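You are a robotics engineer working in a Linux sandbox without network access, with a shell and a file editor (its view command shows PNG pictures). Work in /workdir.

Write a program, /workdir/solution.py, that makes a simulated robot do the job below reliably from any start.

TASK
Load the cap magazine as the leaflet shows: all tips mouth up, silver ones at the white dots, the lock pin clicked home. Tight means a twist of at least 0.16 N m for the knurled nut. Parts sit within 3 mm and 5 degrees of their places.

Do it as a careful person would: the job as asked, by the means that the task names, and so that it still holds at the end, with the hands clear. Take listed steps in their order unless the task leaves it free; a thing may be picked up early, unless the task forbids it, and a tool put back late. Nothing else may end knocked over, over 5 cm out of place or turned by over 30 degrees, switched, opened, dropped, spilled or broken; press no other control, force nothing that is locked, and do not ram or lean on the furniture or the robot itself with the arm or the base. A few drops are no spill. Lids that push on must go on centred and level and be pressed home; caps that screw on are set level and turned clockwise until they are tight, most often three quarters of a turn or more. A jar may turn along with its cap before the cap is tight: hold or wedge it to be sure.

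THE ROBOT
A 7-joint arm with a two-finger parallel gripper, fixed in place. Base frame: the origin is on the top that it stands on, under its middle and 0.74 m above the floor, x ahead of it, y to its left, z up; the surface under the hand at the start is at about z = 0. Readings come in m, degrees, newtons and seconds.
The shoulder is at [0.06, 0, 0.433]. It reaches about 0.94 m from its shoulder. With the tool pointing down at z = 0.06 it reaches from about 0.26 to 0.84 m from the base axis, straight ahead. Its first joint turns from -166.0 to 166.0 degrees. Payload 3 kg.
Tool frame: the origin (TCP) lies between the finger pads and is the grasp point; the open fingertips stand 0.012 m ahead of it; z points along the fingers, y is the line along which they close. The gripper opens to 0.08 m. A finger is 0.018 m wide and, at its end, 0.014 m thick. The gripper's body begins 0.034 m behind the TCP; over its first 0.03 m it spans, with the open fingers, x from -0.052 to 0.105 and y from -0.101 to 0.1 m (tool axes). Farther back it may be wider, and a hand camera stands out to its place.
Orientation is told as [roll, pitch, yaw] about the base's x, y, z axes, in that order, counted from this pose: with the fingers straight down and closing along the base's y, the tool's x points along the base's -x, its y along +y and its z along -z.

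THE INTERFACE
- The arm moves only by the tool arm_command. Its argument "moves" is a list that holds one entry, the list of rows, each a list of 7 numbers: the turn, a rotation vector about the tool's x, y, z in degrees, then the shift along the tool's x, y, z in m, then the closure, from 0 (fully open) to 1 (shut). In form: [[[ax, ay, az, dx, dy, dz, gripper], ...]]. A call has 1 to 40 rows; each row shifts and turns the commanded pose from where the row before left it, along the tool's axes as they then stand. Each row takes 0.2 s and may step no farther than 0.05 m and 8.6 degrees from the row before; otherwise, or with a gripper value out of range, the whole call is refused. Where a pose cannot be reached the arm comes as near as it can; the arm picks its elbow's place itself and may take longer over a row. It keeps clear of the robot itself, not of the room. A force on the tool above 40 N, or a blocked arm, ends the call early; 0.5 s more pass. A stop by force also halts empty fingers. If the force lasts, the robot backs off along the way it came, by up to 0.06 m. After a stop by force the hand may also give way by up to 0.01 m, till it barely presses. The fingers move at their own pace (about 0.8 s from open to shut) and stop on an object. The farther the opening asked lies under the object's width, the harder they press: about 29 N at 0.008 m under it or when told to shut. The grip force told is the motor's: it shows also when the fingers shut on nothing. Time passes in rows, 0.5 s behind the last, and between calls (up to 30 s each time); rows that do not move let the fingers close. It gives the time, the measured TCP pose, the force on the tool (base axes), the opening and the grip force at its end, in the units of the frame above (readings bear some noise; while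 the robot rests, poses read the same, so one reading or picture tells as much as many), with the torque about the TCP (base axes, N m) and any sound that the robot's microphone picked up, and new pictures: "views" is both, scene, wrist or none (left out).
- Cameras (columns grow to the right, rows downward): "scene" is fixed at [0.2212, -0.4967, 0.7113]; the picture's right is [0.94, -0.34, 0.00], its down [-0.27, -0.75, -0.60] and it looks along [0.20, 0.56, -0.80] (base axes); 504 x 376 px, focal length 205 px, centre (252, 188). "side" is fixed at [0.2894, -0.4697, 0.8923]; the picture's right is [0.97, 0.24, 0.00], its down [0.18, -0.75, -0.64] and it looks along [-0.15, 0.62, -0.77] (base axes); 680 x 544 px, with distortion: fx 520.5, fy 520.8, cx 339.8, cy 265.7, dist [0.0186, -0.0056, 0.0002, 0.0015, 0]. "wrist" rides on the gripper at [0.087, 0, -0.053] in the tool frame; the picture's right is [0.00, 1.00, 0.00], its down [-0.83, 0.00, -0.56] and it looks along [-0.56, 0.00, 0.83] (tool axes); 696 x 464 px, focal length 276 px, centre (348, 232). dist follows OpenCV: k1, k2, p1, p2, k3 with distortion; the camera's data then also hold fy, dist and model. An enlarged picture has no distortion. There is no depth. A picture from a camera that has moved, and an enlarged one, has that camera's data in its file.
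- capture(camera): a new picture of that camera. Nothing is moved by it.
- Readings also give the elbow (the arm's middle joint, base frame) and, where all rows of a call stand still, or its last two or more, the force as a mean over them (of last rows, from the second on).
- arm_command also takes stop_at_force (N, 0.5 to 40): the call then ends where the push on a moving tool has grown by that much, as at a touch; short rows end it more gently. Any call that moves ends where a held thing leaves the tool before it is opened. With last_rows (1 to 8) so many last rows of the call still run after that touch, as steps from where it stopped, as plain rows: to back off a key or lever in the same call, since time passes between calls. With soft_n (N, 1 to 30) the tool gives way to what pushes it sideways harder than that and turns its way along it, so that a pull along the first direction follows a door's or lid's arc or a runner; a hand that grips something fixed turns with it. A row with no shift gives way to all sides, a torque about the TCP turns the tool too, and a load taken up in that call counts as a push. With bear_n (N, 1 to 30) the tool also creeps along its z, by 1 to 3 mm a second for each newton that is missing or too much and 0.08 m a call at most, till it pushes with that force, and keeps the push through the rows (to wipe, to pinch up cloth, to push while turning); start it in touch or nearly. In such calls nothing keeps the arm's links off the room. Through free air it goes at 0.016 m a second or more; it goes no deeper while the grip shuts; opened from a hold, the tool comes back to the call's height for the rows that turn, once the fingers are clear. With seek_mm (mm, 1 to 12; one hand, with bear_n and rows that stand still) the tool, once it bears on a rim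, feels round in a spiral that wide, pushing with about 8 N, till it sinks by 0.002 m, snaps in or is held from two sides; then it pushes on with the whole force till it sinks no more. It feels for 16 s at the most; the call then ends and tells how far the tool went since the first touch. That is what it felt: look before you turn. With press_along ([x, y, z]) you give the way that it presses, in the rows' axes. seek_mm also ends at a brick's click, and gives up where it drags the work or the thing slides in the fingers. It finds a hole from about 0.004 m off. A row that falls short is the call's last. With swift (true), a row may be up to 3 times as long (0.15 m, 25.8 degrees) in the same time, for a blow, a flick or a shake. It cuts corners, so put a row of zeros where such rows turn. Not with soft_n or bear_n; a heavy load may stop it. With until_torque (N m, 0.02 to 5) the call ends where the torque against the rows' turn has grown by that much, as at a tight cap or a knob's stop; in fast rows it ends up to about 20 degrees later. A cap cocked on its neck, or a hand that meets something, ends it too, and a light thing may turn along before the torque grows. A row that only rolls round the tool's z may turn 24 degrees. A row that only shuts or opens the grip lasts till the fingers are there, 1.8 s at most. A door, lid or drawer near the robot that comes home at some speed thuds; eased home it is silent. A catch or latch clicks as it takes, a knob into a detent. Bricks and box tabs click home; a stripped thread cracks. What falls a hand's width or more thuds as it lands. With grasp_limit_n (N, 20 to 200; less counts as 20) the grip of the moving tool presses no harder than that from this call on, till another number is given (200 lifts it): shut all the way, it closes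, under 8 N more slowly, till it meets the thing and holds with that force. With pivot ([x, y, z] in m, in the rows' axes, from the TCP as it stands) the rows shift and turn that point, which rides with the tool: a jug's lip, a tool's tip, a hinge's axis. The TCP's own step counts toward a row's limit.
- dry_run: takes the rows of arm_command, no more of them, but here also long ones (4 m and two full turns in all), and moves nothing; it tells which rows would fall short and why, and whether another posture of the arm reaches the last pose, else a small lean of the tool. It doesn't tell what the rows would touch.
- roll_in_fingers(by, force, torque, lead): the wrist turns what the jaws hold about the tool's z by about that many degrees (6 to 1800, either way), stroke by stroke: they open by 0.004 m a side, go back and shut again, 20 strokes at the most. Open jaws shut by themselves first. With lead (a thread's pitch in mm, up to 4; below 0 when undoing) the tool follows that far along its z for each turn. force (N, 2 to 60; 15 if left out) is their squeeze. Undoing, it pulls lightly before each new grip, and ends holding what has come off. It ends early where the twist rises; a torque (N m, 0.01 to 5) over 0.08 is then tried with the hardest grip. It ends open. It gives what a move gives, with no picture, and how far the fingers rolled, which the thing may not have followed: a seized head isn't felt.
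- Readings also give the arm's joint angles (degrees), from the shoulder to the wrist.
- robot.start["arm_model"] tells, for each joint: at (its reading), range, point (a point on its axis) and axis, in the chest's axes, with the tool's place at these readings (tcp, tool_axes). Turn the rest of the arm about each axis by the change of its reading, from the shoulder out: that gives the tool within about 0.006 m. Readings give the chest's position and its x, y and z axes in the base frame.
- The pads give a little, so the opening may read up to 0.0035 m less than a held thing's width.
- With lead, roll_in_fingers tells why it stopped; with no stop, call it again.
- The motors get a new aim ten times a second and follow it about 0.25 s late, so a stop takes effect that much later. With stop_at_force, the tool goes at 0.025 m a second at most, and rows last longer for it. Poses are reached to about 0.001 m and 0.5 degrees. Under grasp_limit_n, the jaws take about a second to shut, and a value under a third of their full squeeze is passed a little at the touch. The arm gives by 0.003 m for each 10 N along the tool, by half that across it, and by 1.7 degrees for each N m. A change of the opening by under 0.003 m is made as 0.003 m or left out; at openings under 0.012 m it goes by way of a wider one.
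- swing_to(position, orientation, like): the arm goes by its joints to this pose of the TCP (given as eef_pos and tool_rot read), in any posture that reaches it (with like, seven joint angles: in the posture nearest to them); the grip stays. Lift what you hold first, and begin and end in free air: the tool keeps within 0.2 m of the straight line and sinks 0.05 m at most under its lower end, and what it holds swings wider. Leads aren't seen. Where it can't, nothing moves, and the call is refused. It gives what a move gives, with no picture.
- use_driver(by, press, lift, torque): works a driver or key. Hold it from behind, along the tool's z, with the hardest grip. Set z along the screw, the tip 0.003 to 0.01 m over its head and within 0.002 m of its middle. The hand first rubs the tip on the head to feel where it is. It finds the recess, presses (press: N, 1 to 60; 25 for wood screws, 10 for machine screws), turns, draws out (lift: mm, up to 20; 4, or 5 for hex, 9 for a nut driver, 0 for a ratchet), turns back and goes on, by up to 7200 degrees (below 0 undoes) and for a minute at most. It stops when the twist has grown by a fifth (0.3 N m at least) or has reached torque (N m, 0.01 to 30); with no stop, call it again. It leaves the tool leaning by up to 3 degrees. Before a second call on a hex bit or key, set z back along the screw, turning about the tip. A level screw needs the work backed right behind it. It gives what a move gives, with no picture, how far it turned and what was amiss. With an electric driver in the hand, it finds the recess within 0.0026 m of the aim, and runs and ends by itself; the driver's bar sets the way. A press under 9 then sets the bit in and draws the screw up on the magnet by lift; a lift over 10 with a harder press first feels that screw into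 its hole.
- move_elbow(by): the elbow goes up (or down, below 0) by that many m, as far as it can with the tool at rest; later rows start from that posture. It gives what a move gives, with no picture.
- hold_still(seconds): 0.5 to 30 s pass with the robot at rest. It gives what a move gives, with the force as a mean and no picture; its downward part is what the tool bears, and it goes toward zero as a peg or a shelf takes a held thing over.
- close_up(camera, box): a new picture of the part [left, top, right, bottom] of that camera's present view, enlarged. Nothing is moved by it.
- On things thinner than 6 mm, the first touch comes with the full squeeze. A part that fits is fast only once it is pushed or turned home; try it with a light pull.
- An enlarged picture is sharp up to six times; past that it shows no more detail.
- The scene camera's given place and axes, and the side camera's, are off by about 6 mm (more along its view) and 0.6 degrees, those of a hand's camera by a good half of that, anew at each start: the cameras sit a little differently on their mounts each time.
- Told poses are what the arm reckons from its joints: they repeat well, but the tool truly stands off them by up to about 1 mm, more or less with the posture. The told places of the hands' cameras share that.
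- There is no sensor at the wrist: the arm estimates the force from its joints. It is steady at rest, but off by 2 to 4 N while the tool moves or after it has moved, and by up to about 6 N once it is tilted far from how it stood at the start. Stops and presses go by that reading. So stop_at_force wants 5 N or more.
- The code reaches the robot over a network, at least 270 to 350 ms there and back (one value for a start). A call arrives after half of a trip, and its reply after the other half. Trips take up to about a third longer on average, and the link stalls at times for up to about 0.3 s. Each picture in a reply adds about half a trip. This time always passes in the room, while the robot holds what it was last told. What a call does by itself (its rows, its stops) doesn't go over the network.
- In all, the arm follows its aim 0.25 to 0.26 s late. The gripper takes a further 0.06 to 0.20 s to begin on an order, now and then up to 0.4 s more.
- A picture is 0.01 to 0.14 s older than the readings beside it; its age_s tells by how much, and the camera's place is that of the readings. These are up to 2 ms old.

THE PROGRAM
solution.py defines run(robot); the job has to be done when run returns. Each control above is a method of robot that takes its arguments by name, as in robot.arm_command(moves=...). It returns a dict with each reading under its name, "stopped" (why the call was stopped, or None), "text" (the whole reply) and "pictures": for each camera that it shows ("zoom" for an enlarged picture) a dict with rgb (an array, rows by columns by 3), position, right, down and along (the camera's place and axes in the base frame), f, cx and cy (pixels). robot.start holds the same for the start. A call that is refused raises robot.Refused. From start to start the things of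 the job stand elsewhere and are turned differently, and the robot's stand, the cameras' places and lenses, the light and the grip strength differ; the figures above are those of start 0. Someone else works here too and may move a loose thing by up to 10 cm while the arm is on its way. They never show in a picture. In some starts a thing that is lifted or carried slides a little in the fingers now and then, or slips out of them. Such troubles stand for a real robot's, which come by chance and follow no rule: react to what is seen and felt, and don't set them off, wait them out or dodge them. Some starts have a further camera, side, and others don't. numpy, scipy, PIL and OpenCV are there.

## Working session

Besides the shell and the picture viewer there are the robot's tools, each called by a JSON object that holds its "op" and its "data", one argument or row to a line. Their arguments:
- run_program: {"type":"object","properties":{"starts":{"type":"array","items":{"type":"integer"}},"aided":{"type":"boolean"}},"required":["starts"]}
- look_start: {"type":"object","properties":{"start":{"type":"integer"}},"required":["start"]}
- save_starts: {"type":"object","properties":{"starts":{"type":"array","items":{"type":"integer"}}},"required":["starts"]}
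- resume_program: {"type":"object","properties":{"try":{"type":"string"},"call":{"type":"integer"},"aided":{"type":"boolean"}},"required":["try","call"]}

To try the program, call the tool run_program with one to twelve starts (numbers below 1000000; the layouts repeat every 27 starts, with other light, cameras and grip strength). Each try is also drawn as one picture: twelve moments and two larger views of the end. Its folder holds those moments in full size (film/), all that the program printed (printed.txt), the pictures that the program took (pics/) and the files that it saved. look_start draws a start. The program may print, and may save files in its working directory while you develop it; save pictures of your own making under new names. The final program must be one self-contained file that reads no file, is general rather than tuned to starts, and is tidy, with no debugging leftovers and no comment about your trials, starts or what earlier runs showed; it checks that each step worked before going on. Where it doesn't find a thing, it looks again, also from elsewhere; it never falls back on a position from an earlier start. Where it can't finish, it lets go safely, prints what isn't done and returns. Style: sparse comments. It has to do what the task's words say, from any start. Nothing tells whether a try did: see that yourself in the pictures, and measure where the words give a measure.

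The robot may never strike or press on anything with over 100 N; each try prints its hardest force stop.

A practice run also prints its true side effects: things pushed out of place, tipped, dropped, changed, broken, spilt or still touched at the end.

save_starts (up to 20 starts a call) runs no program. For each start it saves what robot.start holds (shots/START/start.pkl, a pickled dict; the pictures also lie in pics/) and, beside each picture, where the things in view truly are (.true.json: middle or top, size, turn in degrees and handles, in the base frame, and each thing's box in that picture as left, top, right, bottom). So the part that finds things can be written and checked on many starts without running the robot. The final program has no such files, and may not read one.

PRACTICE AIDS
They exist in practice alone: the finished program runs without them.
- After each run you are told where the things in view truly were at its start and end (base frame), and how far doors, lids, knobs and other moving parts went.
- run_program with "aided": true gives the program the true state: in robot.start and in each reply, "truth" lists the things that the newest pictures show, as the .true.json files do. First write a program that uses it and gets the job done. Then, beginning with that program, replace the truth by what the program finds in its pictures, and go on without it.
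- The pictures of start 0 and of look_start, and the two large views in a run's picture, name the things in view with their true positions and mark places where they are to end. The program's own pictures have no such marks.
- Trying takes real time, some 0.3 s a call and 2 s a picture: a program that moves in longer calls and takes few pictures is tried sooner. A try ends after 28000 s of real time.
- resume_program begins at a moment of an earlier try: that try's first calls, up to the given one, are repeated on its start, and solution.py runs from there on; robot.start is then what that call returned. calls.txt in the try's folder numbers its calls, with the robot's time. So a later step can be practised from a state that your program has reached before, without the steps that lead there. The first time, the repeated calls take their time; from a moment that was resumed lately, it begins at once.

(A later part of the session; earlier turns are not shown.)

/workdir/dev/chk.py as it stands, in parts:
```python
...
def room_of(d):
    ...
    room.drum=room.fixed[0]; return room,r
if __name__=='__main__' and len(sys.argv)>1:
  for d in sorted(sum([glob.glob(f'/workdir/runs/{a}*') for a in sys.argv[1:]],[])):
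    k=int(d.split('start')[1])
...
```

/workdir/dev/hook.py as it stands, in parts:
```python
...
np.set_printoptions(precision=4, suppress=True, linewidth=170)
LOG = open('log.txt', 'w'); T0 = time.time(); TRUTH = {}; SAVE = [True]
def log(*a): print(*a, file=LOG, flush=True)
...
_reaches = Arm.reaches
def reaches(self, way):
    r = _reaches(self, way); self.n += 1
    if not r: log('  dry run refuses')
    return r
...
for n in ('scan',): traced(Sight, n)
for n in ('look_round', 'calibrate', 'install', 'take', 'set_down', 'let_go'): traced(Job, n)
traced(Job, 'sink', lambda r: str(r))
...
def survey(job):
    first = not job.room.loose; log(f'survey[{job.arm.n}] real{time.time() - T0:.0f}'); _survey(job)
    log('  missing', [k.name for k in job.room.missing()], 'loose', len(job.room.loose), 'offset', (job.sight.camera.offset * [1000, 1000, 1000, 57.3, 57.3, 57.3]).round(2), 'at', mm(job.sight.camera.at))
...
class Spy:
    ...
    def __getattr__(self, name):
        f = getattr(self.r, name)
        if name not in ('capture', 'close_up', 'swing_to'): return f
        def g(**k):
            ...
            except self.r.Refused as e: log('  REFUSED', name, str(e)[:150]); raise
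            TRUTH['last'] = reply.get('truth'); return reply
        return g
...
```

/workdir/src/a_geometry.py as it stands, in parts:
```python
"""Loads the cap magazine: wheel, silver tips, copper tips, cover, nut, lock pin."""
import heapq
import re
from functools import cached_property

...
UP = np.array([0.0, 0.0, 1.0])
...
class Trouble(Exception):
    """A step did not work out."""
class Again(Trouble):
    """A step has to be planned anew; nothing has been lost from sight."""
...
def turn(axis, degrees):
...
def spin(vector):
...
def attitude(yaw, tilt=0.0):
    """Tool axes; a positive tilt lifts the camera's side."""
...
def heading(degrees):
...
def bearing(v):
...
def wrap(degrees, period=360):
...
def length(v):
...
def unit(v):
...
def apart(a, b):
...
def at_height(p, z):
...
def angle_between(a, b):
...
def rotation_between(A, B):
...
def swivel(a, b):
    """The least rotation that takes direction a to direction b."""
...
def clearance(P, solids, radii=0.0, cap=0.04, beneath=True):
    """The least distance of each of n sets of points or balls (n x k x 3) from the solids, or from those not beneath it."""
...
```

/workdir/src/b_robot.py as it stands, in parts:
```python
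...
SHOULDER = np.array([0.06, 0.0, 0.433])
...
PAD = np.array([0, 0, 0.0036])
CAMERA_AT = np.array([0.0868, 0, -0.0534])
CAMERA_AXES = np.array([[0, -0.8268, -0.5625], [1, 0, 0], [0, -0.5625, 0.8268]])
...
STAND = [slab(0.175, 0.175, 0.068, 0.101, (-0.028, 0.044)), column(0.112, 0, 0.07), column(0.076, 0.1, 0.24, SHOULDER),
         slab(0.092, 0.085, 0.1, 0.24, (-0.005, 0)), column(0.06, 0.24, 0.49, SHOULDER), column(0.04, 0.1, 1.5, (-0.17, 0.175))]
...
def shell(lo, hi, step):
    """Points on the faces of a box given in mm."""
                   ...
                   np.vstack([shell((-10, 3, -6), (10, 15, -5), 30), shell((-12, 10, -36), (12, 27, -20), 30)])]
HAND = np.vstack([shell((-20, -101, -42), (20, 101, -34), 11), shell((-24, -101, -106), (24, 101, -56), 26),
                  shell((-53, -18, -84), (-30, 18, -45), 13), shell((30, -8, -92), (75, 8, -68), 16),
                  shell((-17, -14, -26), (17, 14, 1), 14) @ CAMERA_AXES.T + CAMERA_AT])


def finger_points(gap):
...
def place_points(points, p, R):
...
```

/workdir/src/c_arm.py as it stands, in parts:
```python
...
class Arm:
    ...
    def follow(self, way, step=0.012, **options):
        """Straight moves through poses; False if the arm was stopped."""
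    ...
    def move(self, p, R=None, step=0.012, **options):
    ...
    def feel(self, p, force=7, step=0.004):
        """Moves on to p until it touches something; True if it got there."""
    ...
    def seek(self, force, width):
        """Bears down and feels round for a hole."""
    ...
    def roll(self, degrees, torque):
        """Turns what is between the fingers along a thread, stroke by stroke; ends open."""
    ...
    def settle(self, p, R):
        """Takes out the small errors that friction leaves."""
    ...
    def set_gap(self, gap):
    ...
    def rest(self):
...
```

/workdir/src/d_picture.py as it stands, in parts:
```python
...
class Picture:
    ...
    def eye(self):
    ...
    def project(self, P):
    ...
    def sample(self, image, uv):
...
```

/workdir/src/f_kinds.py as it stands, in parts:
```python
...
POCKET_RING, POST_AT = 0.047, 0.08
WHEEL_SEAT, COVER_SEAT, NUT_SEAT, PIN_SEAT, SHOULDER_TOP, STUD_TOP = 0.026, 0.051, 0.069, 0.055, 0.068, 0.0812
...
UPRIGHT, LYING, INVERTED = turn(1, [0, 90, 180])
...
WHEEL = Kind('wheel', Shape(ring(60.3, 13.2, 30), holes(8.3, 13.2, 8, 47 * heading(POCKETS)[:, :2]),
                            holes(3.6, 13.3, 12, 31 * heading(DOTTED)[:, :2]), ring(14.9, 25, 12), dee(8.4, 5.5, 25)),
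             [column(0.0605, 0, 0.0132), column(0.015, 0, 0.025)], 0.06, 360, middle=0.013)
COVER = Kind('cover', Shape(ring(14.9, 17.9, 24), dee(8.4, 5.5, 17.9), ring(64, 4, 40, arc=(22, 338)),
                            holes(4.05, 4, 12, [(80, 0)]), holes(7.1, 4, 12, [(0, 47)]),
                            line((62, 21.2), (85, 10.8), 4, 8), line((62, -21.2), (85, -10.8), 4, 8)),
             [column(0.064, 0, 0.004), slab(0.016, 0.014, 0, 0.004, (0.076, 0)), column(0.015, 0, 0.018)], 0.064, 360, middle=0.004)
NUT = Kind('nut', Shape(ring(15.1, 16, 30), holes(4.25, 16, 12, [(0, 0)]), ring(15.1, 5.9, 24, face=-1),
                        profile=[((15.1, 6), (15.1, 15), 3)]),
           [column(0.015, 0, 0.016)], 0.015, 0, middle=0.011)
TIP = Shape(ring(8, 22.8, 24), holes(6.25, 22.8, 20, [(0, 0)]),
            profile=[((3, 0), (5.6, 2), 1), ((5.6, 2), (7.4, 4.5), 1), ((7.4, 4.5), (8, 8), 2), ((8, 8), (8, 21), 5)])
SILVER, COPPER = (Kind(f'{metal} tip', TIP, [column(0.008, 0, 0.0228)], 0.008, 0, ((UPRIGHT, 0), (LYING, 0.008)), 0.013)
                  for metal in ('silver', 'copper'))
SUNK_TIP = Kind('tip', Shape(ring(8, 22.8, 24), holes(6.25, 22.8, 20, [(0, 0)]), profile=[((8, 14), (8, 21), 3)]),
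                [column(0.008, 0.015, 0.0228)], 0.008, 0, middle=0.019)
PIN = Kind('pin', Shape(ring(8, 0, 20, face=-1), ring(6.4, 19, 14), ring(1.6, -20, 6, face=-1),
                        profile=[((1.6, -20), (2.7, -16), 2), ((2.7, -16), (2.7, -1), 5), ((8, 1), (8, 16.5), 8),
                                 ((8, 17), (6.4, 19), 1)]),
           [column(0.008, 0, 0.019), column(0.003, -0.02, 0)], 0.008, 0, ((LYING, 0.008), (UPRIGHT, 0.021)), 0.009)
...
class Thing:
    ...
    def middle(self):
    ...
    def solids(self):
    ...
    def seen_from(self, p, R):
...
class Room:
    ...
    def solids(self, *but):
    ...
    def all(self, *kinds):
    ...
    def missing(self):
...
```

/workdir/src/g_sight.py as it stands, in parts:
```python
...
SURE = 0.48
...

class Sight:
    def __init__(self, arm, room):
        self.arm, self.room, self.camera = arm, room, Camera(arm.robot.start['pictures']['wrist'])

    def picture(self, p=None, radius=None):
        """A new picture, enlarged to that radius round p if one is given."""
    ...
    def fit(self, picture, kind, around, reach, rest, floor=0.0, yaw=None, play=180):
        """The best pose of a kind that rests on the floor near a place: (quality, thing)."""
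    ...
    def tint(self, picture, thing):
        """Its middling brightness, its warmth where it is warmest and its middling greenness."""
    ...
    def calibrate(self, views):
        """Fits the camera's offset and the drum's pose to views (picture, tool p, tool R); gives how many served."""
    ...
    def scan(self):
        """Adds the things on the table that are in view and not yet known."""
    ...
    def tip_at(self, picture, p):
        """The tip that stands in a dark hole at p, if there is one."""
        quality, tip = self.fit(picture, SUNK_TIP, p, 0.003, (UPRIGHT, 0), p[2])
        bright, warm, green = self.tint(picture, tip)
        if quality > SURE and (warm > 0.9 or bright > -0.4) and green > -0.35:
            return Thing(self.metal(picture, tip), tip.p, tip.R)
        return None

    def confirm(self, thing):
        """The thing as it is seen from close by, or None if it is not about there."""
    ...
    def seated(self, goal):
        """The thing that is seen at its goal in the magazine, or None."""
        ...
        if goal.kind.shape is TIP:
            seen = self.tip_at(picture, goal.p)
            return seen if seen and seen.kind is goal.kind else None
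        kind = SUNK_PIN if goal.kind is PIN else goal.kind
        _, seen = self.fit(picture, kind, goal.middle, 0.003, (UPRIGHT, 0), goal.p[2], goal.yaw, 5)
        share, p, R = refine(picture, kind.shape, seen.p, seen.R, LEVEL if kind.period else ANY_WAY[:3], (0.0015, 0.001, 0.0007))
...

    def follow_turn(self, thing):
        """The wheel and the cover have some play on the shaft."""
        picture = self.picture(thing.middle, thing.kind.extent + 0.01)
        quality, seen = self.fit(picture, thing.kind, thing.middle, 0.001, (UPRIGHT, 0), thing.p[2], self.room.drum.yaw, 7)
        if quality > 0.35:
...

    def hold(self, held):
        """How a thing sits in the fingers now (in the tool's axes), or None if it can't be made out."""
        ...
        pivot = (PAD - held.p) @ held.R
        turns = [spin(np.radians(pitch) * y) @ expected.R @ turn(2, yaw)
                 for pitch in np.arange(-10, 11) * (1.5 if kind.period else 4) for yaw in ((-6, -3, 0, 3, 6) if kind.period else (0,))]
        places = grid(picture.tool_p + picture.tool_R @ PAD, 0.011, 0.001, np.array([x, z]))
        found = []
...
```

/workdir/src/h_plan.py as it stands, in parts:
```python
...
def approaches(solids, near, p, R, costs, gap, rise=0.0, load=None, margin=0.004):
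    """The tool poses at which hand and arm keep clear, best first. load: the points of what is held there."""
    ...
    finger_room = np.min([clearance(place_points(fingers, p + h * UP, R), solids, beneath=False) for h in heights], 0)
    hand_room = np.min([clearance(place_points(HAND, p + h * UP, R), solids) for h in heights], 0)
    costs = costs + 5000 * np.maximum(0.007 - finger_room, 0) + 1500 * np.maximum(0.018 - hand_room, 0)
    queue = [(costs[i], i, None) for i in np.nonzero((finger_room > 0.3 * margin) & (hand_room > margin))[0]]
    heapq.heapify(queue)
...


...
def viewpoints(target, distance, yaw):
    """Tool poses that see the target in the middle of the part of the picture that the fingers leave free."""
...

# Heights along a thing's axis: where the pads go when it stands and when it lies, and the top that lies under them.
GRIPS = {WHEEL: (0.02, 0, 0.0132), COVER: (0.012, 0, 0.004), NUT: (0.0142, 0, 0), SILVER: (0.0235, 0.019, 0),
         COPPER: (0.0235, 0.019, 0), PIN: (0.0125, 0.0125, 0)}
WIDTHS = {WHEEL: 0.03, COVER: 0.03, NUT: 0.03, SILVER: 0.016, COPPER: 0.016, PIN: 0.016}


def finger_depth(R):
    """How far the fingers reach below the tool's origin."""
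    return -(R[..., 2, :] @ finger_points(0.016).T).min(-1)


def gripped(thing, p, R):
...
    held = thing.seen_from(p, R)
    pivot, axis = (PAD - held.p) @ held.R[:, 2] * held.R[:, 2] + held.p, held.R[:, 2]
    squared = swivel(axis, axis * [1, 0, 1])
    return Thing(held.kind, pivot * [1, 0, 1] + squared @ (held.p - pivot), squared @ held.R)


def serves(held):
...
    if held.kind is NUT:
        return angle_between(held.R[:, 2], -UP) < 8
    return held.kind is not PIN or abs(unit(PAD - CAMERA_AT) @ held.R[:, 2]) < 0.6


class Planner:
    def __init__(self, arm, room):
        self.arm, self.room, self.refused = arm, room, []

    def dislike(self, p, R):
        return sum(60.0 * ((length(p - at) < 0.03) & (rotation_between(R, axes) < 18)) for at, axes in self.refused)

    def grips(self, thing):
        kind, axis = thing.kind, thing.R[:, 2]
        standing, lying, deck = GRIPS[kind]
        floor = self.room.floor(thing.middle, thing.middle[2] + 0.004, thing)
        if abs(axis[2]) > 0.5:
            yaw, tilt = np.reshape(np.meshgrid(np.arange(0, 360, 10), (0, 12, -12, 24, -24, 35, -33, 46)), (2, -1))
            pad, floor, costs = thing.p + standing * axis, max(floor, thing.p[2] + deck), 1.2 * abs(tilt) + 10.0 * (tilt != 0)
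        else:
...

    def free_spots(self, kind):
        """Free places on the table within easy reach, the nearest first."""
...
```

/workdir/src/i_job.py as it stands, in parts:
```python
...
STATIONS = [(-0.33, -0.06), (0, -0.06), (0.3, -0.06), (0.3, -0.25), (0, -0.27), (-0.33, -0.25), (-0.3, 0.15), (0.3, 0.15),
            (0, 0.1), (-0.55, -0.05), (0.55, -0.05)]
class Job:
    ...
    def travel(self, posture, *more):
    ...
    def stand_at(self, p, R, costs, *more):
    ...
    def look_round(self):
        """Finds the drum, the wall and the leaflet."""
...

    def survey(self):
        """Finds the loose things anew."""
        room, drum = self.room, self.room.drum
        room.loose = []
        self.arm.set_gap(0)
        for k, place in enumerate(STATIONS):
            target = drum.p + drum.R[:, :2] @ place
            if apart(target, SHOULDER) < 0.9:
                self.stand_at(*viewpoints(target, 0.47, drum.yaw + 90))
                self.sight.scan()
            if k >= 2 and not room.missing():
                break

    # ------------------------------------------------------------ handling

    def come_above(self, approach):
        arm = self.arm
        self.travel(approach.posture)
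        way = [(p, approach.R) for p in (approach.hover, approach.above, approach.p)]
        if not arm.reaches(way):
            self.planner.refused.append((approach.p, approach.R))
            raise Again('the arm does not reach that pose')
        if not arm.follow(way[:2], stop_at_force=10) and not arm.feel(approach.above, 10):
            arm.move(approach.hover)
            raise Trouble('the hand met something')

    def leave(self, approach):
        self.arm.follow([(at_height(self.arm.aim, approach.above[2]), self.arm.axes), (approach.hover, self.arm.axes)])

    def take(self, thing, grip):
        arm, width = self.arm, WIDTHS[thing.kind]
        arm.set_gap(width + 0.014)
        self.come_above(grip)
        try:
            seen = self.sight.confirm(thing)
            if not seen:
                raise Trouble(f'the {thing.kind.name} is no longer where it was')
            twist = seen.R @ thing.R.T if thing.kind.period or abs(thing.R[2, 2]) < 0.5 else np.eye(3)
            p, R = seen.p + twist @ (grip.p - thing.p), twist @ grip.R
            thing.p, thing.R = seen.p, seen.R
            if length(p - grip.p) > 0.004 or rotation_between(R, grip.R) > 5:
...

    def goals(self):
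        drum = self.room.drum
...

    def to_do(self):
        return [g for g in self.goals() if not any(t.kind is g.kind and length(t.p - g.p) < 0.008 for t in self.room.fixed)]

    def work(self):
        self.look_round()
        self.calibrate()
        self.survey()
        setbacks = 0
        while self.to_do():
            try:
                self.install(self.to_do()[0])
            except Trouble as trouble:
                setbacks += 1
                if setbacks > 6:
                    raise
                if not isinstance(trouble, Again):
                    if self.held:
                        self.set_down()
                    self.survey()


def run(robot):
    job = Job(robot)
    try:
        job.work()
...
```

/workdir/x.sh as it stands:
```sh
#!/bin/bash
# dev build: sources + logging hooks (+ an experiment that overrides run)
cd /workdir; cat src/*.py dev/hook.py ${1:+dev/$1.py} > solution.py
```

```bash
cd /workdir && python3 - <<'E'
s=open('src/b_robot.py').read()
s=s.replace("""HAND = np.vstack([shell((-20, -101, -42), (20, 101, -34), 11), shell((-24, -101, -106), (24, 101, -56), 26),
                  shell((-53, -18, -84), (-30, 18, -45), 13), shell((30, -8, -92), (75, 8, -68), 16),
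                  shell((-17, -14, -26), (17, 14, 1), 14) @ CAMERA_AXES.T + CAMERA_AT])
""","""CAMERA_BODY = shell((-17, -14, -26), (17, 14, 1), 14) @ CAMERA_AXES.T + CAMERA_AT
HAND = np.vstack([shell((-20, -101, -42), (20, 101, -34), 11), shell((-24, -101, -106), (24, 101, -56), 26),
                  shell((-53, -18, -84), (-30, 18, -45), 13), shell((30, -8, -92), (75, 8, -68), 16), CAMERA_BODY])
""")
open('src/b_robot.py','w').write(s)

s=open('src/h_plan.py').read()
s=s.replace("""    hand_room = np.min([clearance(place_points(HAND, p + h * UP, R), solids) for h in heights], 0)
""","""    hand_room = np.min([clearance(place_points(HAND, p + h * UP, R), solids) for h in heights]
                       + [clearance(place_points(CAMERA_BODY, p, R), STAND) - 0.009], 0)
""")
a=s.index('# Heights along'); b=s.index('    def free_spots')
s=s[:a]+'''# Heights along a thing's axis: where the pads go when it stands and when it lies, and the top that lies under them.
GRIPS = {WHEEL: (0.02, 0, 0.0132), COVER: (0.012, 0, 0.004), NUT: (0.0142, 0, 0), SILVER: (0.0235, 0.019, 0),
         COPPER: (0.0235, 0.019, 0), PIN: (0.0125, 0.0125, 0)}
WIDTHS = {WHEEL: 0.03, COVER: 0.03, NUT: 0.03, SILVER: 0.016, COPPER: 0.016, PIN: 0.016}


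def finger_depth(R):
    """How far the fingers reach below the tool's origin."""
    return -(R[..., 2, :] @ finger_points(0.016).T).min(-1)


def by_its_ends(held):
    return abs(held.R[1, 2]) > 0.7


def grip_width(held):
    return np.ptp(held.kind.corners[:, 2]) if by_its_ends(held) else WIDTHS[held.kind]


def gripped(thing, p, R):
    """The thing in the tool's axes, once the pads have drawn it to the middle and turned it square."""
    held = thing.seen_from(p, R)
    axis = held.R[:, 2]
    level = held.kind.corners[:, 2]
    pivot = held.p + axis * ((level.min() + level.max()) / 2 if by_its_ends(held) else (PAD - held.p) @ axis)
    squared = swivel(axis, axis * ([0, 1, 0] if by_its_ends(held) else [1, 0, 1]))
    axes = squared @ held.R
    if not held.kind.period:
        x = UP if by_its_ends(held) else np.cross([0, 1, 0], axes[:, 2])
        axes = np.stack([x, np.cross(axes[:, 2], x), axes[:, 2]], 1)
    return Thing(held.kind, pivot * [1, 0, 1] + squared @ (held.p - pivot), axes)


def serves(held):
    """The nut has to be held level, and the pin so that the camera sees its shaft."""
    if held.kind is NUT:
        return angle_between(held.R[:, 2], -UP) < 8
    return not by_its_ends(held) and (held.kind is not PIN or end_on(held) < 0.6)


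def combinations(*choices):
    return np.reshape(np.meshgrid(*choices), (len(choices), -1))


class Planner:
    def __init__(self, arm, room):
        self.arm, self.room, self.refused = arm, room, []

    def dislike(self, p, R):
        return sum((length(p - at) < 0.03) * (30 * (off < 18) + 1000 * (off < 3))
                   for at, axes in self.refused for off in [rotation_between(R, axes)])

    def grips(self, thing):
        """The ways to grip a thing, best first."""
        kind, axis = thing.kind, thing.R[:, 2]
        standing, lying, deck = GRIPS[kind]
        floor = self.room.floor(thing.middle, thing.middle[2] + 0.004, thing)
        load = np.vstack([s.corners for s in thing.solids])

        def options(level, yaw, tilt, aside, costs, width):
            R = attitude(yaw, tilt)
            p = thing.p + level * axis - R @ PAD + np.reshape(aside, (-1, 1)) * heading(yaw)
            p[:, 2] = np.maximum(p[:, 2], floor + 0.0015 + finger_depth(R))
            return approaches(self.room.solids(thing), self.arm.q, p, R, costs + self.dislike(p, R), width + 0.014, 0.03, load)

        if abs(axis[2]) > 0.5:
            yaw, tilt = combinations(np.arange(0, 360, 10), (0, 12, -12, 24, -24, -29, 35, -33, 46, 51, 55))
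            floor = max(floor, thing.p[2] + deck * (axis[2] > 0))
            return options(standing if axis[2] > 0 else 0.004, yaw, tilt, 0, 1.2 * abs(tilt) + 10 * (tilt != 0), WIDTHS[kind])
        side, skew, tilt, aside = combinations((0, 180), (0, 7, -7, 14, -14, 24, -24), (0, 15, -15, 28, -28, 36, 41, 46, 51),
                                               (0, 0.005, -0.005))
        costs = 1.5 * np.minimum(abs(tilt), 2 * abs(tilt - 46)) + 3 * abs(skew) + 6000 * abs(aside)
        ends = kind.corners[:, 2].min(), kind.corners[:, 2].max()
        return heapq.merge(options(lying, bearing(axis) + side + skew, tilt, aside, costs, WIDTHS[kind]),
                           options(np.mean(ends), bearing(axis) + side + skew + 90, tilt, aside, costs + 90, np.ptp(ends)),
                           key=lambda grip: grip.cost)

    def tool_for(self, held, goal, spins):
        """The tool poses that put a held thing at its goal, and by how much the fingers keep it above that."""
        R = goal.R @ turn(2, spins) @ held.R.T
        p = goal.p - R @ held.p
        short = 0 * spins
        if held.kind.shape is TIP or goal.p[2] < WHEEL_SEAT - 0.001:
            floor = self.room.floor(goal.middle, goal.middle[2] + 0.004)
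            short = np.maximum(floor + (0.003 if floor else 0.0012) + finger_depth(R) - p[:, 2], 0)
        return p + short[:, None] * UP, R, short

    def puts(self, held, goal, near):
        """The ways to bring a held thing to its goal, best first."""
        p, R, short = self.tool_for(held, goal, np.zeros(1) if held.kind.period else np.arange(0, 360, 10))
        on_shaft = apart(goal.p, self.room.drum.p) < 0.01
        rise = STUD_TOP + 0.008 - goal.p[2] if on_shaft else 0.036
        load = np.vstack([s.corners for s in goal.solids])
        ok = short < short.min() + 0.002
        return approaches(self.room.solids(), near, p[ok], R[ok], self.dislike(p[ok], R[ok]) + 2000 * short[ok],
                          grip_width(held) + 0.008, rise, load)

    def transfer(self, thing, goal):
        """The best grip with which a thing can be brought to its goal in one go: (cost, grip)."""
        best, known = (np.inf, None), {}
        for grip in itertools.islice(self.grips(thing), 150):
            if grip.cost > best[0] - 8:
                break
            held = gripped(thing, grip.p, grip.R)
            key = tuple(held.R.round(2).ravel())
            if key not in known:
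                known[key] = next(self.puts(held, goal, grip.posture), None) if serves(held) else None
            if known[key]:
                best = min(best, (grip.cost + known[key].cost + 60 * max(end_on(held) - 0.6, 0), grip), key=lambda b: b[0])
        return best

'''+s[b:]
open('src/h_plan.py','w').write(s)

s=open('src/a_geometry.py').read()
s=s.replace("import heapq\n","import heapq\nimport itertools\n")
open('src/a_geometry.py','w').write(s)

s=open('src/g_sight.py').read()
s=s.replace("""class Sight:
""","""def end_on(held):
    \"\"\"1 if the camera looks along a held thing's axis, 0 if it looks across it.\"\"\"
    return abs(unit(PAD - CAMERA_AT) @ held.R[:, 2])


class Sight:
""")
s=s.replace("""        \"\"\"The tip that stands in a dark hole at p, if there is one.\"\"\"
        quality, tip = self.fit(picture, SUNK_TIP, p, 0.003, (UPRIGHT, 0), p[2])
        bright, warm, green = self.tint(picture, tip)
        if quality > SURE and (warm > 0.9 or bright > -0.4) and green > -0.35:
""","""        \"\"\"The tip that stands in a dark hole at p, if there is one; its rim is brighter than what lies round it.\"\"\"
        quality, tip = self.fit(picture, SUNK_TIP, p, 0.003, (UPRIGHT, 0), p[2])
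        circles = tip.p + 0.0228 * UP + np.multiply.outer([0.0071, 0.0095], heading(np.arange(0, 360, 10)))
        rim, around = np.median(picture.sample(picture.colours, picture.project(circles)), 1)
        if quality > SURE and rim[0] > around[0] - 0.1 and rim[2] > -0.3:
""")
s=s.replace("""        turns = [spin(np.radians(pitch) * y) @ expected.R @ turn(2, yaw)
                 for pitch in np.arange(-10, 11) * (1.5 if kind.period else 4) for yaw in ((-6, -3, 0, 3, 6) if kind.period else (0,))]
""","""        pitches = np.arange(-10, 11) * 1.5 if kind.period else np.arange(-10, 11) * 4 if end_on(held) < 0.9 else [0]
        turns = [spin(np.radians(pitch) * y) @ expected.R @ turn(2, yaw)
                 for pitch in pitches for yaw in ((-6, -3, 0, 3, 6) if kind.period else (0,))]
""")
s=s.replace("self.room.drum.yaw, 7)","self.room.drum.yaw, 12)")
s=s.replace("goal.p[2], goal.yaw, 5)","goal.p[2], goal.yaw, 12)")
open('src/g_sight.py','w').write(s)

s=open('src/i_job.py').read()
a=s.index('    def survey(self)')
s=s[:a]+'''    def survey(self):
        """Finds the loose things anew."""
        room, drum = self.room, self.room.drum
        for k, place in enumerate(STATIONS):
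            target = drum.p + drum.R[:, :2] @ place
            if apart(target, SHOULDER) < 0.9:
                self.stand_at(*viewpoints(target, 0.47, drum.yaw + 90))
                self.sight.scan()
            if k >= 2 and not room.missing():
                break

    def inspect(self):
        """Finds what sits in the magazine."""
        room, sight = self.room, self.sight
        self.stand_at(*viewpoints(room.drum.middle, 0.22, room.drum.yaw + 90))
        if room.seated(WHEEL) and not room.seated(COVER):
            room.fixed = [t for t in room.fixed if t.kind.shape is not TIP]
            sight.follow_turn(room.seated(WHEEL))
        for goal in self.to_do():
            seen = sight.seated(goal)
            if seen:
                (room.fixed if seen.kind is goal.kind else room.loose).append(seen)
            elif goal.kind.shape is not TIP:
                break

    def take_stock(self):
        if self.holding():
            self.set_down()
        self.arm.set_gap(0)
        self.room.loose = []
        self.inspect()
        self.survey()

    # ------------------------------------------------------------ handling

    def come_above(self, approach):
        arm = self.arm
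        self.travel(approach.posture)
        way = [(p, approach.R) for p in (approach.hover, approach.above, approach.p)]
        if not arm.reaches(way):
            self.planner.refused.append((approach.p, approach.R))
            raise Again('the arm does not reach that pose')
        if not arm.follow(way[:2], stop_at_force=10) and not arm.feel(approach.above, 10):
            arm.move(approach.hover)
            raise Trouble('the hand met something')

    def leave(self, approach):
        self.arm.follow([(at_height(self.arm.aim, approach.above[2]), self.arm.axes), (approach.hover, self.arm.axes)])

    def close_on(self, thing, grip):
        """From above a thing, looks at it once more and shuts the fingers on it."""
        arm, width = self.arm, grip_width(gripped(thing, grip.p, grip.R))
        seen = self.sight.confirm(thing)
        if not seen:
            raise Trouble(f'the {thing.kind.name} is no longer where it was')
        twist = seen.R @ thing.R.T if thing.kind.period or abs(thing.R[2, 2]) < 0.5 else np.eye(3)
        p, R = seen.p + twist @ (grip.p - thing.p), twist @ grip.R
        thing.p, thing.R = seen.p, seen.R
        if length(p - grip.p) > 0.004 or rotation_between(R, grip.R) > 5:
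            raise Again(f'the {thing.kind.name} has shifted')
        arm.set_gap(width + 0.014)
        arm.move(at_height(p, p[2] + 0.024), R)
        if not arm.feel(p) and arm.p[2] > p[2] + 0.003:
            self.planner.refused.append((grip.p, grip.R))
            raise Trouble(f'the fingers met something beside the {thing.kind.name}')
        arm.set_gap(0)
        arm.rest()
        if not width - 0.004 < arm.gap < width + 0.002:
            arm.set_gap(width + 0.014)
            self.planner.refused.append((grip.p, grip.R))
            raise Trouble(f'the {thing.kind.name} was not gripped well')

    def take(self, thing, grip):
        arm = self.arm
        arm.set_gap(grip_width(gripped(thing, grip.p, grip.R)) + 0.014)
        self.come_above(grip)
        try:
            self.close_on(thing, grip)
            self.room.loose.remove(thing)
            self.held = gripped(thing, arm.p, arm.R)
        finally:
            self.leave(grip)
        self.check_hold()

    def holding(self):
        self.arm.rest()
        if self.held and self.arm.gap < 0.4 * grip_width(self.held):
            self.held = None
        return self.held is not None

    def check_hold(self):
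        kind = self.held.kind
        if not self.holding():
            raise Trouble(f'the {kind.name} slipped out of the fingers')
        self.held = self.sight.hold(self.held) or self.held

    def let_go(self, approach):
        self.arm.set_gap(self.arm.gap + 0.009)
        self.held = None
        self.arm.move(at_height(self.arm.aim, approach.above[2]))

    def line_up(self, goal, approach, height):
        """Brings what is held over its goal, the way it sits in the fingers now; gives the tool's place at the goal."""
        self.check_hold()
        p, R, _ = self.planner.tool_for(self.held, goal, np.zeros(1) if goal.kind.period else np.arange(0, 360, 0.5))
        k = rotation_between(R, approach.R).argmin()
        if rotation_between(R[k], approach.R) > 8 or length(p[k] - approach.p) > 0.008:
            raise Again(f'the {goal.kind.name} has slid in the fingers')
        self.arm.settle(p[k] + height * UP, R[k])
        return self.arm.aim - height * UP

    def set_down(self, goal=None):
        """Puts what is held on a free part of the table, if possible so that it can be brought to the goal from there."""
        self.check_hold()
        held, planner = self.held, self.planner
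        rests = held.kind.rests[:1 if held.kind is PIN else 2]
        options = (Thing(held.kind, spot + height * UP, turn(2, yaw) @ axes)
                   for spot in planner.free_spots(held.kind) for axes, height in rests
                   for yaw in (range(0, 360, 20) if held.kind.period or axes is LYING else (0,)))
        best = (np.inf, None, None)
        for tried, thing in enumerate(options):
            put = next(planner.puts(held, thing, self.arm.q), None)
            if put and put.cost < best[0]:
                onward = min(planner.transfer(thing, goal)[0], 400) if goal else 0
                best = min(best, (put.cost + onward, thing, put), key=lambda b: b[0])
            if best[0] < 70 + 3 * tried:
                break
        _, thing, put = best
        if not put:
            raise Trouble(f'no place to put the {held.kind.name} down')
        self.come_above(put)
        try:
            self.arm.feel(self.line_up(thing, put, 0.02))
            self.let_go(put)
            self.room.loose.append(thing)
        finally:
            self.leave(put)

    def fetch(self, goal):
        """Takes a thing of the goal's kind and gives the approach to the goal."""
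        planner = self.planner
        if not self.held:
            graspable = [(next(planner.grips(t), None), t) for t in self.room.all(goal.kind)]
            graspable = sorted((g for g in graspable if g[0]), key=lambda g: g[0].cost + 100 * (g[1].R[2, 2] < 0.5))
            if not graspable:
                raise Trouble(f'no {goal.kind.name} can be taken')
            grip, thing = graspable[0]
            self.take(thing, planner.transfer(thing, goal)[1] or grip)
        put = next(planner.puts(self.held, goal, self.arm.q), None) if serves(self.held) else None
        if not put:
            self.set_down(goal)
            raise Again(f'the {goal.kind.name} needs another grip')
        return put

    def sink(self, p, force, width, slack):
        """Lowers what is held to p, feeling round for the way in if it catches; True if it got within slack of p."""
        arm = self.arm
        arm.feel(p)
        if arm.p[2] > p[2] + slack and self.holding():
            arm.seek(force, width)
            arm.feel(at_height(arm.aim, p[2]))
        if not self.holding():
            raise Trouble('a part slipped out of the fingers')
        return arm.p[2] < p[2] + slack and apart(arm.p, p) < 0.006

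    # ------------------------------------------------------------ the steps

    def seat(self, goal, put):
        """The wheel or the cover onto the shaft, or a tip into its pocket."""
        p = self.line_up(goal, put, put.above[2] - put.p[2] - 0.004)
        if not self.sink(p, 10, 4, 0.003):
            raise Again(f'the {goal.kind.name} does not go in')
        self.let_go(put)
        if goal.kind.shape is TIP:
            self.sight.follow_turn(self.room.seated(WHEEL))

    def straighten_wheel(self):
        """Turns the wheel back to the middle of its play."""
        arm, wheel = self.arm, self.room.seated(WHEEL)
        for _ in range(3):
            grip = next(self.planner.grips(wheel), None) if abs(wrap(self.room.drum.yaw - wheel.yaw)) > 2.5 else None
            if not grip:
                return
            arm.set_gap(WIDTHS[WHEEL] + 0.014)
            self.come_above(grip)
            try:
                self.close_on(wheel, grip)
                back = self.room.drum.R @ wheel.R.T
                arm.move(wheel.p + back @ (arm.aim - wheel.p), back @ arm.axes)
                self.let_go(grip)
                self.sight.follow_turn(wheel)
            finally:
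                self.leave(grip)

    def screw_on(self, goal, put):
        arm = self.arm
        p = self.line_up(goal, put, put.above[2] - put.p[2] - 0.004)
        if not self.sink(p + 0.006 * UP, 8, 3, 0.004):
            raise Again('the nut does not go onto the stud')
        centre = arm.p + arm.R @ self.held.middle
        arm.set_gap(WIDTHS[NUT] + 0.008)
        self.held = None
        arm.settle(at_height((centre + goal.p) / 2, centre[2] + 0.0068), swivel(arm.R[:, 2], -UP) @ arm.R)
        for _ in range(7):
            arm.roll(1800, 0.35)
            if arm.stopped:
                break
        tight = 'torque asked' in arm.text
        self.let_go(put)
        self.sight.follow_turn(self.room.seated(COVER))
        if not tight:
            raise Trouble('the nut does not get tight')

    def push_pin(self, goal, put):
        arm, cover = self.arm, self.room.seated(COVER)
        p = self.line_up(goal, put, 0.026)
        astray = at_height(cover.p + POST_AT * cover.R[:, 0] - goal.p, 0)
        if length(astray) > 0.001:
            arm.move(arm.aim + astray)
            if arm.feel(p + astray + 0.0165 * UP):
                arm.move(p + 0.0165 * UP, step=0.002)
        if not self.sink(p + 0.008 * UP, 12, 3, 0.003):
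            raise Again('the pin does not go into the post')
        for force in (20, 28):
            arm.move(at_height(arm.aim, p[2] - 0.006), step=0.002, stop_at_force=force)
            if 'snap' in arm.text or 'click' in arm.text:
                break
        else:
            if arm.move(at_height(arm.aim, p[2] + 0.01), step=0.002, stop_at_force=14):
                raise Again('the pin has not clicked home')
        arm.move(at_height(arm.aim, arm.p[2] + 0.001))
        self.let_go(put)

    def install(self, goal):
        if goal.kind is COVER and not self.held:
            self.straighten_wheel()
        put = self.fetch(goal)
        self.come_above(put)
        try:
            {NUT: self.screw_on, PIN: self.push_pin}.get(goal.kind, self.seat)(goal, put)
            seen = self.sight.seated(goal)
        finally:
            self.leave(put)
        if not seen or seen.kind is not goal.kind:
            raise Trouble(f'the {goal.kind.name} is not seen in its place')
        self.room.fixed.append(seen)

'''+s[s.index('    def goals(self)'):s.index('    def work(self)')]+'''    def work(self):
        self.look_round()
        self.calibrate()
        self.survey()
        setbacks, lost = 0, False
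        while self.to_do():
            try:
                if lost:
                    self.take_stock()
                    lost = False
                else:
                    self.install(self.to_do()[0])
                    setbacks = 0
            except Trouble as trouble:
                setbacks += 1
                if setbacks > 9:
                    raise
                lost = lost or setbacks % 4 == 0 or not isinstance(trouble, Again)


'''+s[s.index('def run(robot)'):]
s=s.replace("length(t.p - g.p) < 0.008 for","length(t.p - g.p) < 0.012 for")
open('src/i_job.py','w').write(s)
s=open('src/g_sight.py').read()
s=s.replace("""            seen = self.tip_at(picture, goal.p)
            return seen if seen and seen.kind is goal.kind else None
""","""            return self.tip_at(picture, goal.p)
""")
open('src/g_sight.py','w').write(s)
s=open('dev/hook.py').read()
s=s.replace("first = not job.room.loose;","first = not hasattr(job, 'surveyed'); job.surveyed = 1;").replace("'take', 'set_down', 'let_go')","'take', 'set_down', 'let_go', 'inspect', 'straighten_wheel')")
s=s.replace("""    r = _reaches(self, way); self.n += 1
    if not r: log('  dry run refuses')""","""    r = _reaches(self, way); self.n += 1
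    if not r: log('  dry run refuses', DRY[0][-200:])""").replace("SAVE = [True]","SAVE = [True]; DRY = ['']")
s=s.replace("if name not in ('capture', 'close_up', 'swing_to'): return f","if name not in ('capture', 'close_up', 'swing_to', 'dry_run'): return f").replace("TRUTH['last'] = reply.get('truth'); return reply","TRUTH['last'] = reply.get('truth'); DRY[0] = reply['text'] if name == 'dry_run' else ''; return reply")
open('dev/hook.py','w').write(s)
E
cat > dev/plan.py <<'E'
# offline planning check on surveyed rooms: python3 dev/plan.py RUNPREFIX...
import sys; args=sys.argv[1:]; sys.argv=sys.argv[:1]
exec(open('/workdir/dev/chk.py').read())
def job_of(d):
    room,r=room_of(d); room.table=r['table']; job=Job.__new__(Job); job.room=room
    class A: q=np.array([20,10,0,130,0,40,0.]); p=room.drum.p+0.15*UP
    job.arm=A; job.planner=Planner(A,room); return job
def desc(a): return f'yaw{bearing(a.R[:, 1]) - 90:.0f} tilt{np.degrees(np.arcsin(a.R[2, 0])):.0f} c{a.cost:.0f}' if a else None
if __name__=='__main__':
  for d in sorted(sum([glob.glob(f'/workdir/runs/{a}*') for a in args],[])):
    job=job_of(d); room=job.room; pl=job.planner; out=[]
    for g in job.goals():
        t0=time.time()
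        gs=sorted([x for x in [(next(pl.grips(t),None),t) for t in room.all(g.kind)] if x[0]],key=lambda x:x[0].cost+100*(x[1].R[2,2]<.5))
        if not gs: out.append(f'NO GRIP {g.kind.name}'); continue
        c,grip=pl.transfer(gs[0][1],g); t=gs[0][1]
        put=next(pl.puts(gripped(t,grip.p,grip.R),g,grip.posture),None) if grip else None
        if c>70 or g.kind is PIN: out.append(f'{g.kind.name}{t.p[:2].round(2).tolist()} {c:.0f} {desc(grip or gs[0][0])} -> {desc(put)} {time.time()-t0:.0f}s')
        room.loose.remove(t); room.fixed.append(g)
    print(d.split('/')[-1],*out,sep='\n   ')
E
python3 dev/plan.py 027
```

```text
027_start15
   silver tip[0.19, -0.02] 113 yaw-180 tilt-24 c75 -> yaw0 tilt-24 c39 2s
   copper tip[0.38, 0.73] inf yaw-78 tilt36 c86 -> None 1s
   pin[0.38, 0.06] 50 yaw-36 tilt46 c29 -> yaw-190 tilt-44 c21 1s
027_start23
   silver tip[0.84, 0.24] 82 yaw20 tilt-24 c57 -> yaw-10 tilt-24 c26 2s
   silver tip[0.81, 0.35] 98 yaw40 tilt-24 c62 -> yaw30 tilt-24 c36 2s
   silver tip[0.81, 0.39] 121 yaw40 tilt-29 c95 -> yaw80 tilt-29 c26 1s
   copper tip[0.21, 0.1] 74 yaw-160 tilt-12 c49 -> yaw-190 tilt-12 c25 1s
   copper tip[0.15, 0.25] 135 yaw70 tilt35 c78 -> yaw50 tilt35 c37 2s
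   pin[0.46, 0.43] inf yaw-43 tilt46 c45 -> None 3s
027_start3
   copper tip[0.72, 0.4] 72 yaw0 tilt0 c32 -> yaw40 tilt0 c40 5s
   copper tip[0.69, 0.46] 80 yaw40 tilt-12 c39 -> yaw10 tilt-12 c41 4s
   copper tip[0.78, 0.4] 103 yaw30 tilt-24 c58 -> yaw-250 tilt-24 c46 2s
   pin[0.52, -0.1] 61 yaw-129 tilt46 c37 -> yaw-235 tilt-44 c25 2s
027_start5
   NO GRIP silver tip
   pin[0.36, 0.07] 60 yaw-97 tilt46 c36 -> yaw-190 tilt-44 c25 1s
```

```bash
cd /workdir && python3 - <<'E'
s=open('src/h_plan.py').read()
s=s.replace("""            yaw, tilt = combinations(np.arange(0, 360, 10), (0, 12, -12, 24, -24, -29, 35, -33, 46, 51, 55))
            floor = max(floor, thing.p[2] + deck * (axis[2] > 0))
            return options(standing if axis[2] > 0 else 0.004, yaw, tilt, 0, 1.2 * abs(tilt) + 10 * (tilt != 0), WIDTHS[kind])
""","""            yaw, tilt, higher = combinations(np.arange(0, 360, 10), (0, 12, -12, 24, -24, -29, 35, -33, 42, 47, 51, 55), (0, 1))
            floor = max(floor, thing.p[2] + deck * (axis[2] > 0))
            level = (standing if axis[2] > 0 else 0.004) + np.sign(axis[2]) * higher * 0.0001 * abs(tilt)
            return options(level[:, None], yaw, tilt, 0, 1.2 * abs(tilt) + 10 * (tilt != 0) + 15 * higher, WIDTHS[kind])
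""")
open('src/h_plan.py','w').write(s)
E
python3 dev/plan.py 027_start5; ./x.sh
```

```text
027_start5
   silver tip[0.17, -0.01] 142 yaw-180 tilt-29 c111 -> yaw-10 tilt-29 c31 1s
   pin[0.36, 0.07] 60 yaw-97 tilt46 c36 -> yaw-190 tilt-44 c25 1s
```

{"op": "run_program", "data": {
  "starts": [5,15,23,24],
  "aided": true
}}

```text
start 5: the program ran to its end; ended at 726 s after 599 calls; force stops 0; side effects: none; picture: runs/030_start5/film.png
truly, at the start (base frame, m): pocket wheel middle [0.29, 0.481, 0.013], turned -147.0 degrees; copper tip middle [0.14, 0.566, 0.012], turned 143.0 degrees; copper tip middle [0.074, 0.606, 0.012], turned -144.0 degrees; copper tip middle [0.26, 0.6, 0.016], turned -90.0 degrees; copper tip middle [0.424, 0.534, 0.012], turned 68.0 degrees; copper tip middle [0.428, 0.603, 0.012], turned 46.0 degrees; copper tip middle [0.491, 0.576, 0.012], turned -66.0 degrees; silver tip middle [0.174, -0.01, 0.012], turned 104.0 degrees; silver tip middle [0.322, -0.016, 0.012], turned -92.0 degrees; silver tip middle [0.364, -0.041, 0.012], turned 74.0 degrees; silver tip middle [0.421, -0.003, 0.012], turned 74.0 degrees; drum cover middle [0.237, 0.105, 0.009], turned -160.0 degrees; knurled nut middle [0.383, 0.314, 0.008], turned -29.0 degrees; lock pin middle [0.361, 0.069, 0.008], turned 82.0 degrees; copper tip block middle [0.26, 0.62, 0.008], turned -90.0 degrees
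truly, at the end (base frame, m): pocket wheel middle [0.275, 0.3, 0.039], turned -90.0 degrees; copper tip middle [0.14, 0.566, 0.012], turned 143.0 degrees; copper tip middle [0.074, 0.606, 0.012], turned -144.0 degrees; copper tip middle [0.26, 0.6, 0.016], turned -90.0 degrees; copper tip middle [0.424, 0.534, 0.012], turned 68.0 degrees; copper tip middle [0.428, 0.603, 0.012], turned 46.0 degrees; copper tip middle [0.491, 0.576, 0.012], turned -66.0 degrees; silver tip middle [0.174, -0.01, 0.012], turned 104.0 degrees; silver tip middle [0.391, -0.033, 0.008], turned -104.0 degrees; silver tip middle [0.313, 0.327, 0.038], turned 74.0 degrees; silver tip middle [0.29, 0.254, 0.038], turned 103.0 degrees; drum cover middle [0.237, 0.105, 0.009], turned -160.0 degrees; knurled nut middle [0.383, 0.314, 0.008], turned -29.0 degrees; lock pin middle [0.361, 0.069, 0.008], turned 82.0 degrees; coated tip block middle [0.26, -0.02, 0.008], turned -90.0 degrees; pin block middle [0.36, 0.13, 0.011], turned -90.0 degrees
Stopped: the arm was stopped on its way

start 15: the program ran to its end; ended at 1022 s after 533 calls; force stops 0; side effects: none; picture: runs/030_start15/film.png
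truly, at the start (base frame, m): pocket wheel middle [0.095, 0.411, 0.013], turned 143.0 degrees; copper tip middle [0.28, 0.632, 0.012], turned -103.0 degrees; copper tip middle [0.26, 0.569, 0.012], turned -18.0 degrees; copper tip middle [0.346, 0.642, 0.016], turned -80.0 degrees; copper tip middle [0.339, 0.681, 0.016], turned -80.0 degrees; copper tip middle [0.382, 0.552, 0.012], turned -176.0 degrees; copper tip middle [0.381, 0.745, 0.008], turned -169.0 degrees; silver tip middle [0.373, 0.01, 0.012], turned 69.0 degrees; silver tip middle [0.187, -0.024, 0.016], turned -102.0 degrees; silver tip middle [0.393, -0.076, 0.012], turned 44.0 degrees; silver tip middle [0.428, 0.068, 0.012], turned -101.0 degrees; drum cover middle [0.237, 0.105, 0.009], turned -160.0 degrees; knurled nut middle [0.453, 0.14, 0.008], turned -49.0 degrees; lock pin middle [0.38, 0.062, 0.008], turned 144.0 degrees; copper tip block middle [0.342, 0.662, 0.008], turned -80.0 degrees; leaflet middle [0.556, 0.409, 0.133], turned -100.0 degrees
truly, at the end (base frame, m): pocket wheel middle [0.275, 0.3, 0.039], turned -91.0 degrees; copper tip middle [0.236, 0.273, 0.038], turned -43.0 degrees; copper tip middle [0.313, 0.273, 0.038], turned -88.0 degrees; copper tip middle [0.26, 0.345, 0.038], turned -41.0 degrees; copper tip middle [0.237, 0.328, 0.038], turned 0.0 degrees; copper tip middle [0.322, 0.3, 0.038], turned 75.0 degrees; copper tip middle [0.26, 0.256, 0.038], turned -105.0 degrees; silver tip middle [0.289, 0.345, 0.038], turned 168.0 degrees; silver tip middle [0.228, 0.3, 0.038], turned 75.0 degrees; silver tip middle [0.313, 0.328, 0.038], turned 63.0 degrees; silver tip middle [0.289, 0.255, 0.038], turned -149.0 degrees; drum cover middle [0.275, 0.286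, 0.06], turned -90.0 degrees; knurled nut middle [0.275, 0.3, 0.077], turned -7.0 degrees; lock pin middle [0.275, 0.22, 0.054], turned -12.0 degrees; pin block middle [0.36, 0.13, 0.011], turned -90.0 degrees; coated tip block middle [0.202, -0.047, 0.008], turned -104.0 degrees

start 23: the program ran to its end; ended at 1183 s after 554 calls; force stops 0; side effects: none; picture: runs/030_start23/film.png
truly, at the start (base frame, m): pocket wheel middle [0.408, 0.085, 0.013], turned 37.0 degrees; copper tip middle [0.21, 0.102, 0.012], turned -151.0 degrees; copper tip middle [0.151, 0.247, 0.012], turned 165.0 degrees; copper tip middle [0.295, 0.034, 0.012], turned 119.0 degrees; copper tip middle [0.14, 0.366, 0.016], turned 16.0 degrees; copper tip middle [0.168, 0.415, 0.016], turned 16.0 degrees; copper tip middle [0.129, 0.404, 0.016], turned 16.0 degrees; silver tip middle [0.844, 0.236, 0.012], turned -82.0 degrees; silver tip middle [0.805, 0.347, 0.016], turned -6.0 degrees; silver tip middle [0.771, 0.27, 0.012], turned 15.0 degrees; silver tip middle [0.81, 0.386, 0.016], turned -6.0 degrees; drum cover middle [0.614, 0.104, 0.009], turned -54.0 degrees; knurled nut middle [0.529, 0.436, 0.008], turned -53.0 degrees; lock pin middle [0.455, 0.427, 0.008], turned -43.0 degrees; leaflet middle [0.449, 0.591, 0.133], turned 2.0 degrees; pin block middle [0.67, 0.36, 0.011], turned 0.0 degrees
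truly, at the end (base frame, m): pocket wheel middle [0.5, 0.276, 0.039], turned 3.0 degrees; copper tip middle [0.529, 0.239, 0.038], turned 180.0 degrees; copper tip middle [0.545, 0.264, 0.038], turned 73.0 degrees; copper tip middle [0.474, 0.236, 0.038], turned -11.0 degrees; copper tip middle [0.456, 0.259, 0.038], turned -153.0 degrees; copper tip middle [0.525, 0.315, 0.038], turned -60.0 degrees; copper tip middle [0.497, 0.323, 0.038], turned 56.0 degrees; silver tip middle [0.47, 0.312, 0.038], turned -111.0 degrees; silver tip middle [0.454, 0.288, 0.038], turned -16.0 degrees; silver tip middle [0.543, 0.293, 0.038], turned 24.0 degrees; silver tip middle [0.502, 0.229, 0.038], turned 35.0 degrees; drum cover middle [0.514, 0.276, 0.06], turned 0.0 degrees; knurled nut middle [0.5, 0.275, 0.077], turned -64.0 degrees; lock pin middle [0.58, 0.275, 0.054], turned -33.0 degrees; pin block middle [0.67, 0.36, 0.011], turned 0.0 degrees; coated tip block middle [0.827, 0.364, 0.008], turned -6.0 degrees

start 24: the program ran to its end; ended at 1182 s after 668 calls; force stops 0; side effects: none; picture: runs/030_start24/film.png
truly, at the start (base frame, m): pocket wheel middle [0.221, 0.562, 0.013], turned -156.0 degrees; copper tip middle [0.059, 0.596, 0.012], turned 69.0 degrees; copper tip middle [0.058, 0.733, 0.012], turned 163.0 degrees; copper tip middle [0.346, 0.632, 0.012], turned 174.0 degrees; copper tip middle [0.144, 0.746, 0.012], turned 90.0 degrees; copper tip middle [0.463, 0.611, 0.012], turned -55.0 degrees; copper tip middle [0.212, 0.787, 0.012], turned 66.0 degrees; silver tip middle [0.26, 0.008, 0.012], turned 40.0 degrees; silver tip middle [0.24, 0.1, 0.016], turned -90.0 degrees; silver tip middle [0.436, 0.083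, 0.012], turned 22.0 degrees; silver tip middle [0.365, 0.144, 0.012], turned 87.0 degrees; drum cover middle [0.212, 0.211, 0.009], turned -157.0 degrees; knurled nut middle [0.383, 0.551, 0.008], turned -169.0 degrees; lock pin middle [0.38, 0.297, 0.008], turned 25.0 degrees; pin block middle [0.36, 0.23, 0.011], turned -90.0 degrees; leaflet middle [0.555, 0.336, 0.133], turned -80.0 degrees
truly, at the end (base frame, m): pocket wheel middle [0.275, 0.4, 0.039], turned -94.0 degrees; copper tip middle [0.311, 0.37, 0.038], turned 46.0 degrees; copper tip middle [0.001, 0.642, 0.008], turned 162.0 degrees; copper tip middle [0.321, 0.397, 0.038], turned -116.0 degrees; copper tip middle [0.299, 0.6, 0.012], turned 94.0 degrees; copper tip middle [0.463, 0.611, 0.012], turned -55.0 degrees; copper tip middle [0.212, 0.787, 0.012], turned 66.0 degrees; silver tip middle [0.228, 0.402, 0.038], turned -22.0 degrees; silver tip middle [0.292, 0.444, 0.038], turned -30.0 degrees; silver tip middle [0.314, 0.426, 0.038], turned 133.0 degrees; silver tip middle [0.287, 0.354, 0.038], turned 108.0 degrees; drum cover middle [0.212, 0.211, 0.009], turned -157.0 degrees; knurled nut middle [0.383, 0.551, 0.008], turned -169.0 degrees; lock pin middle [0.38, 0.297, 0.008], turned 25.0 degrees; copper tip block middle [0.26, 0.72, 0.008], turned -90.0 degrees; leaflet middle [0.555, 0.336, 0.133], turned -80.0 degrees
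Stopped: the copper tip needs another grip
```

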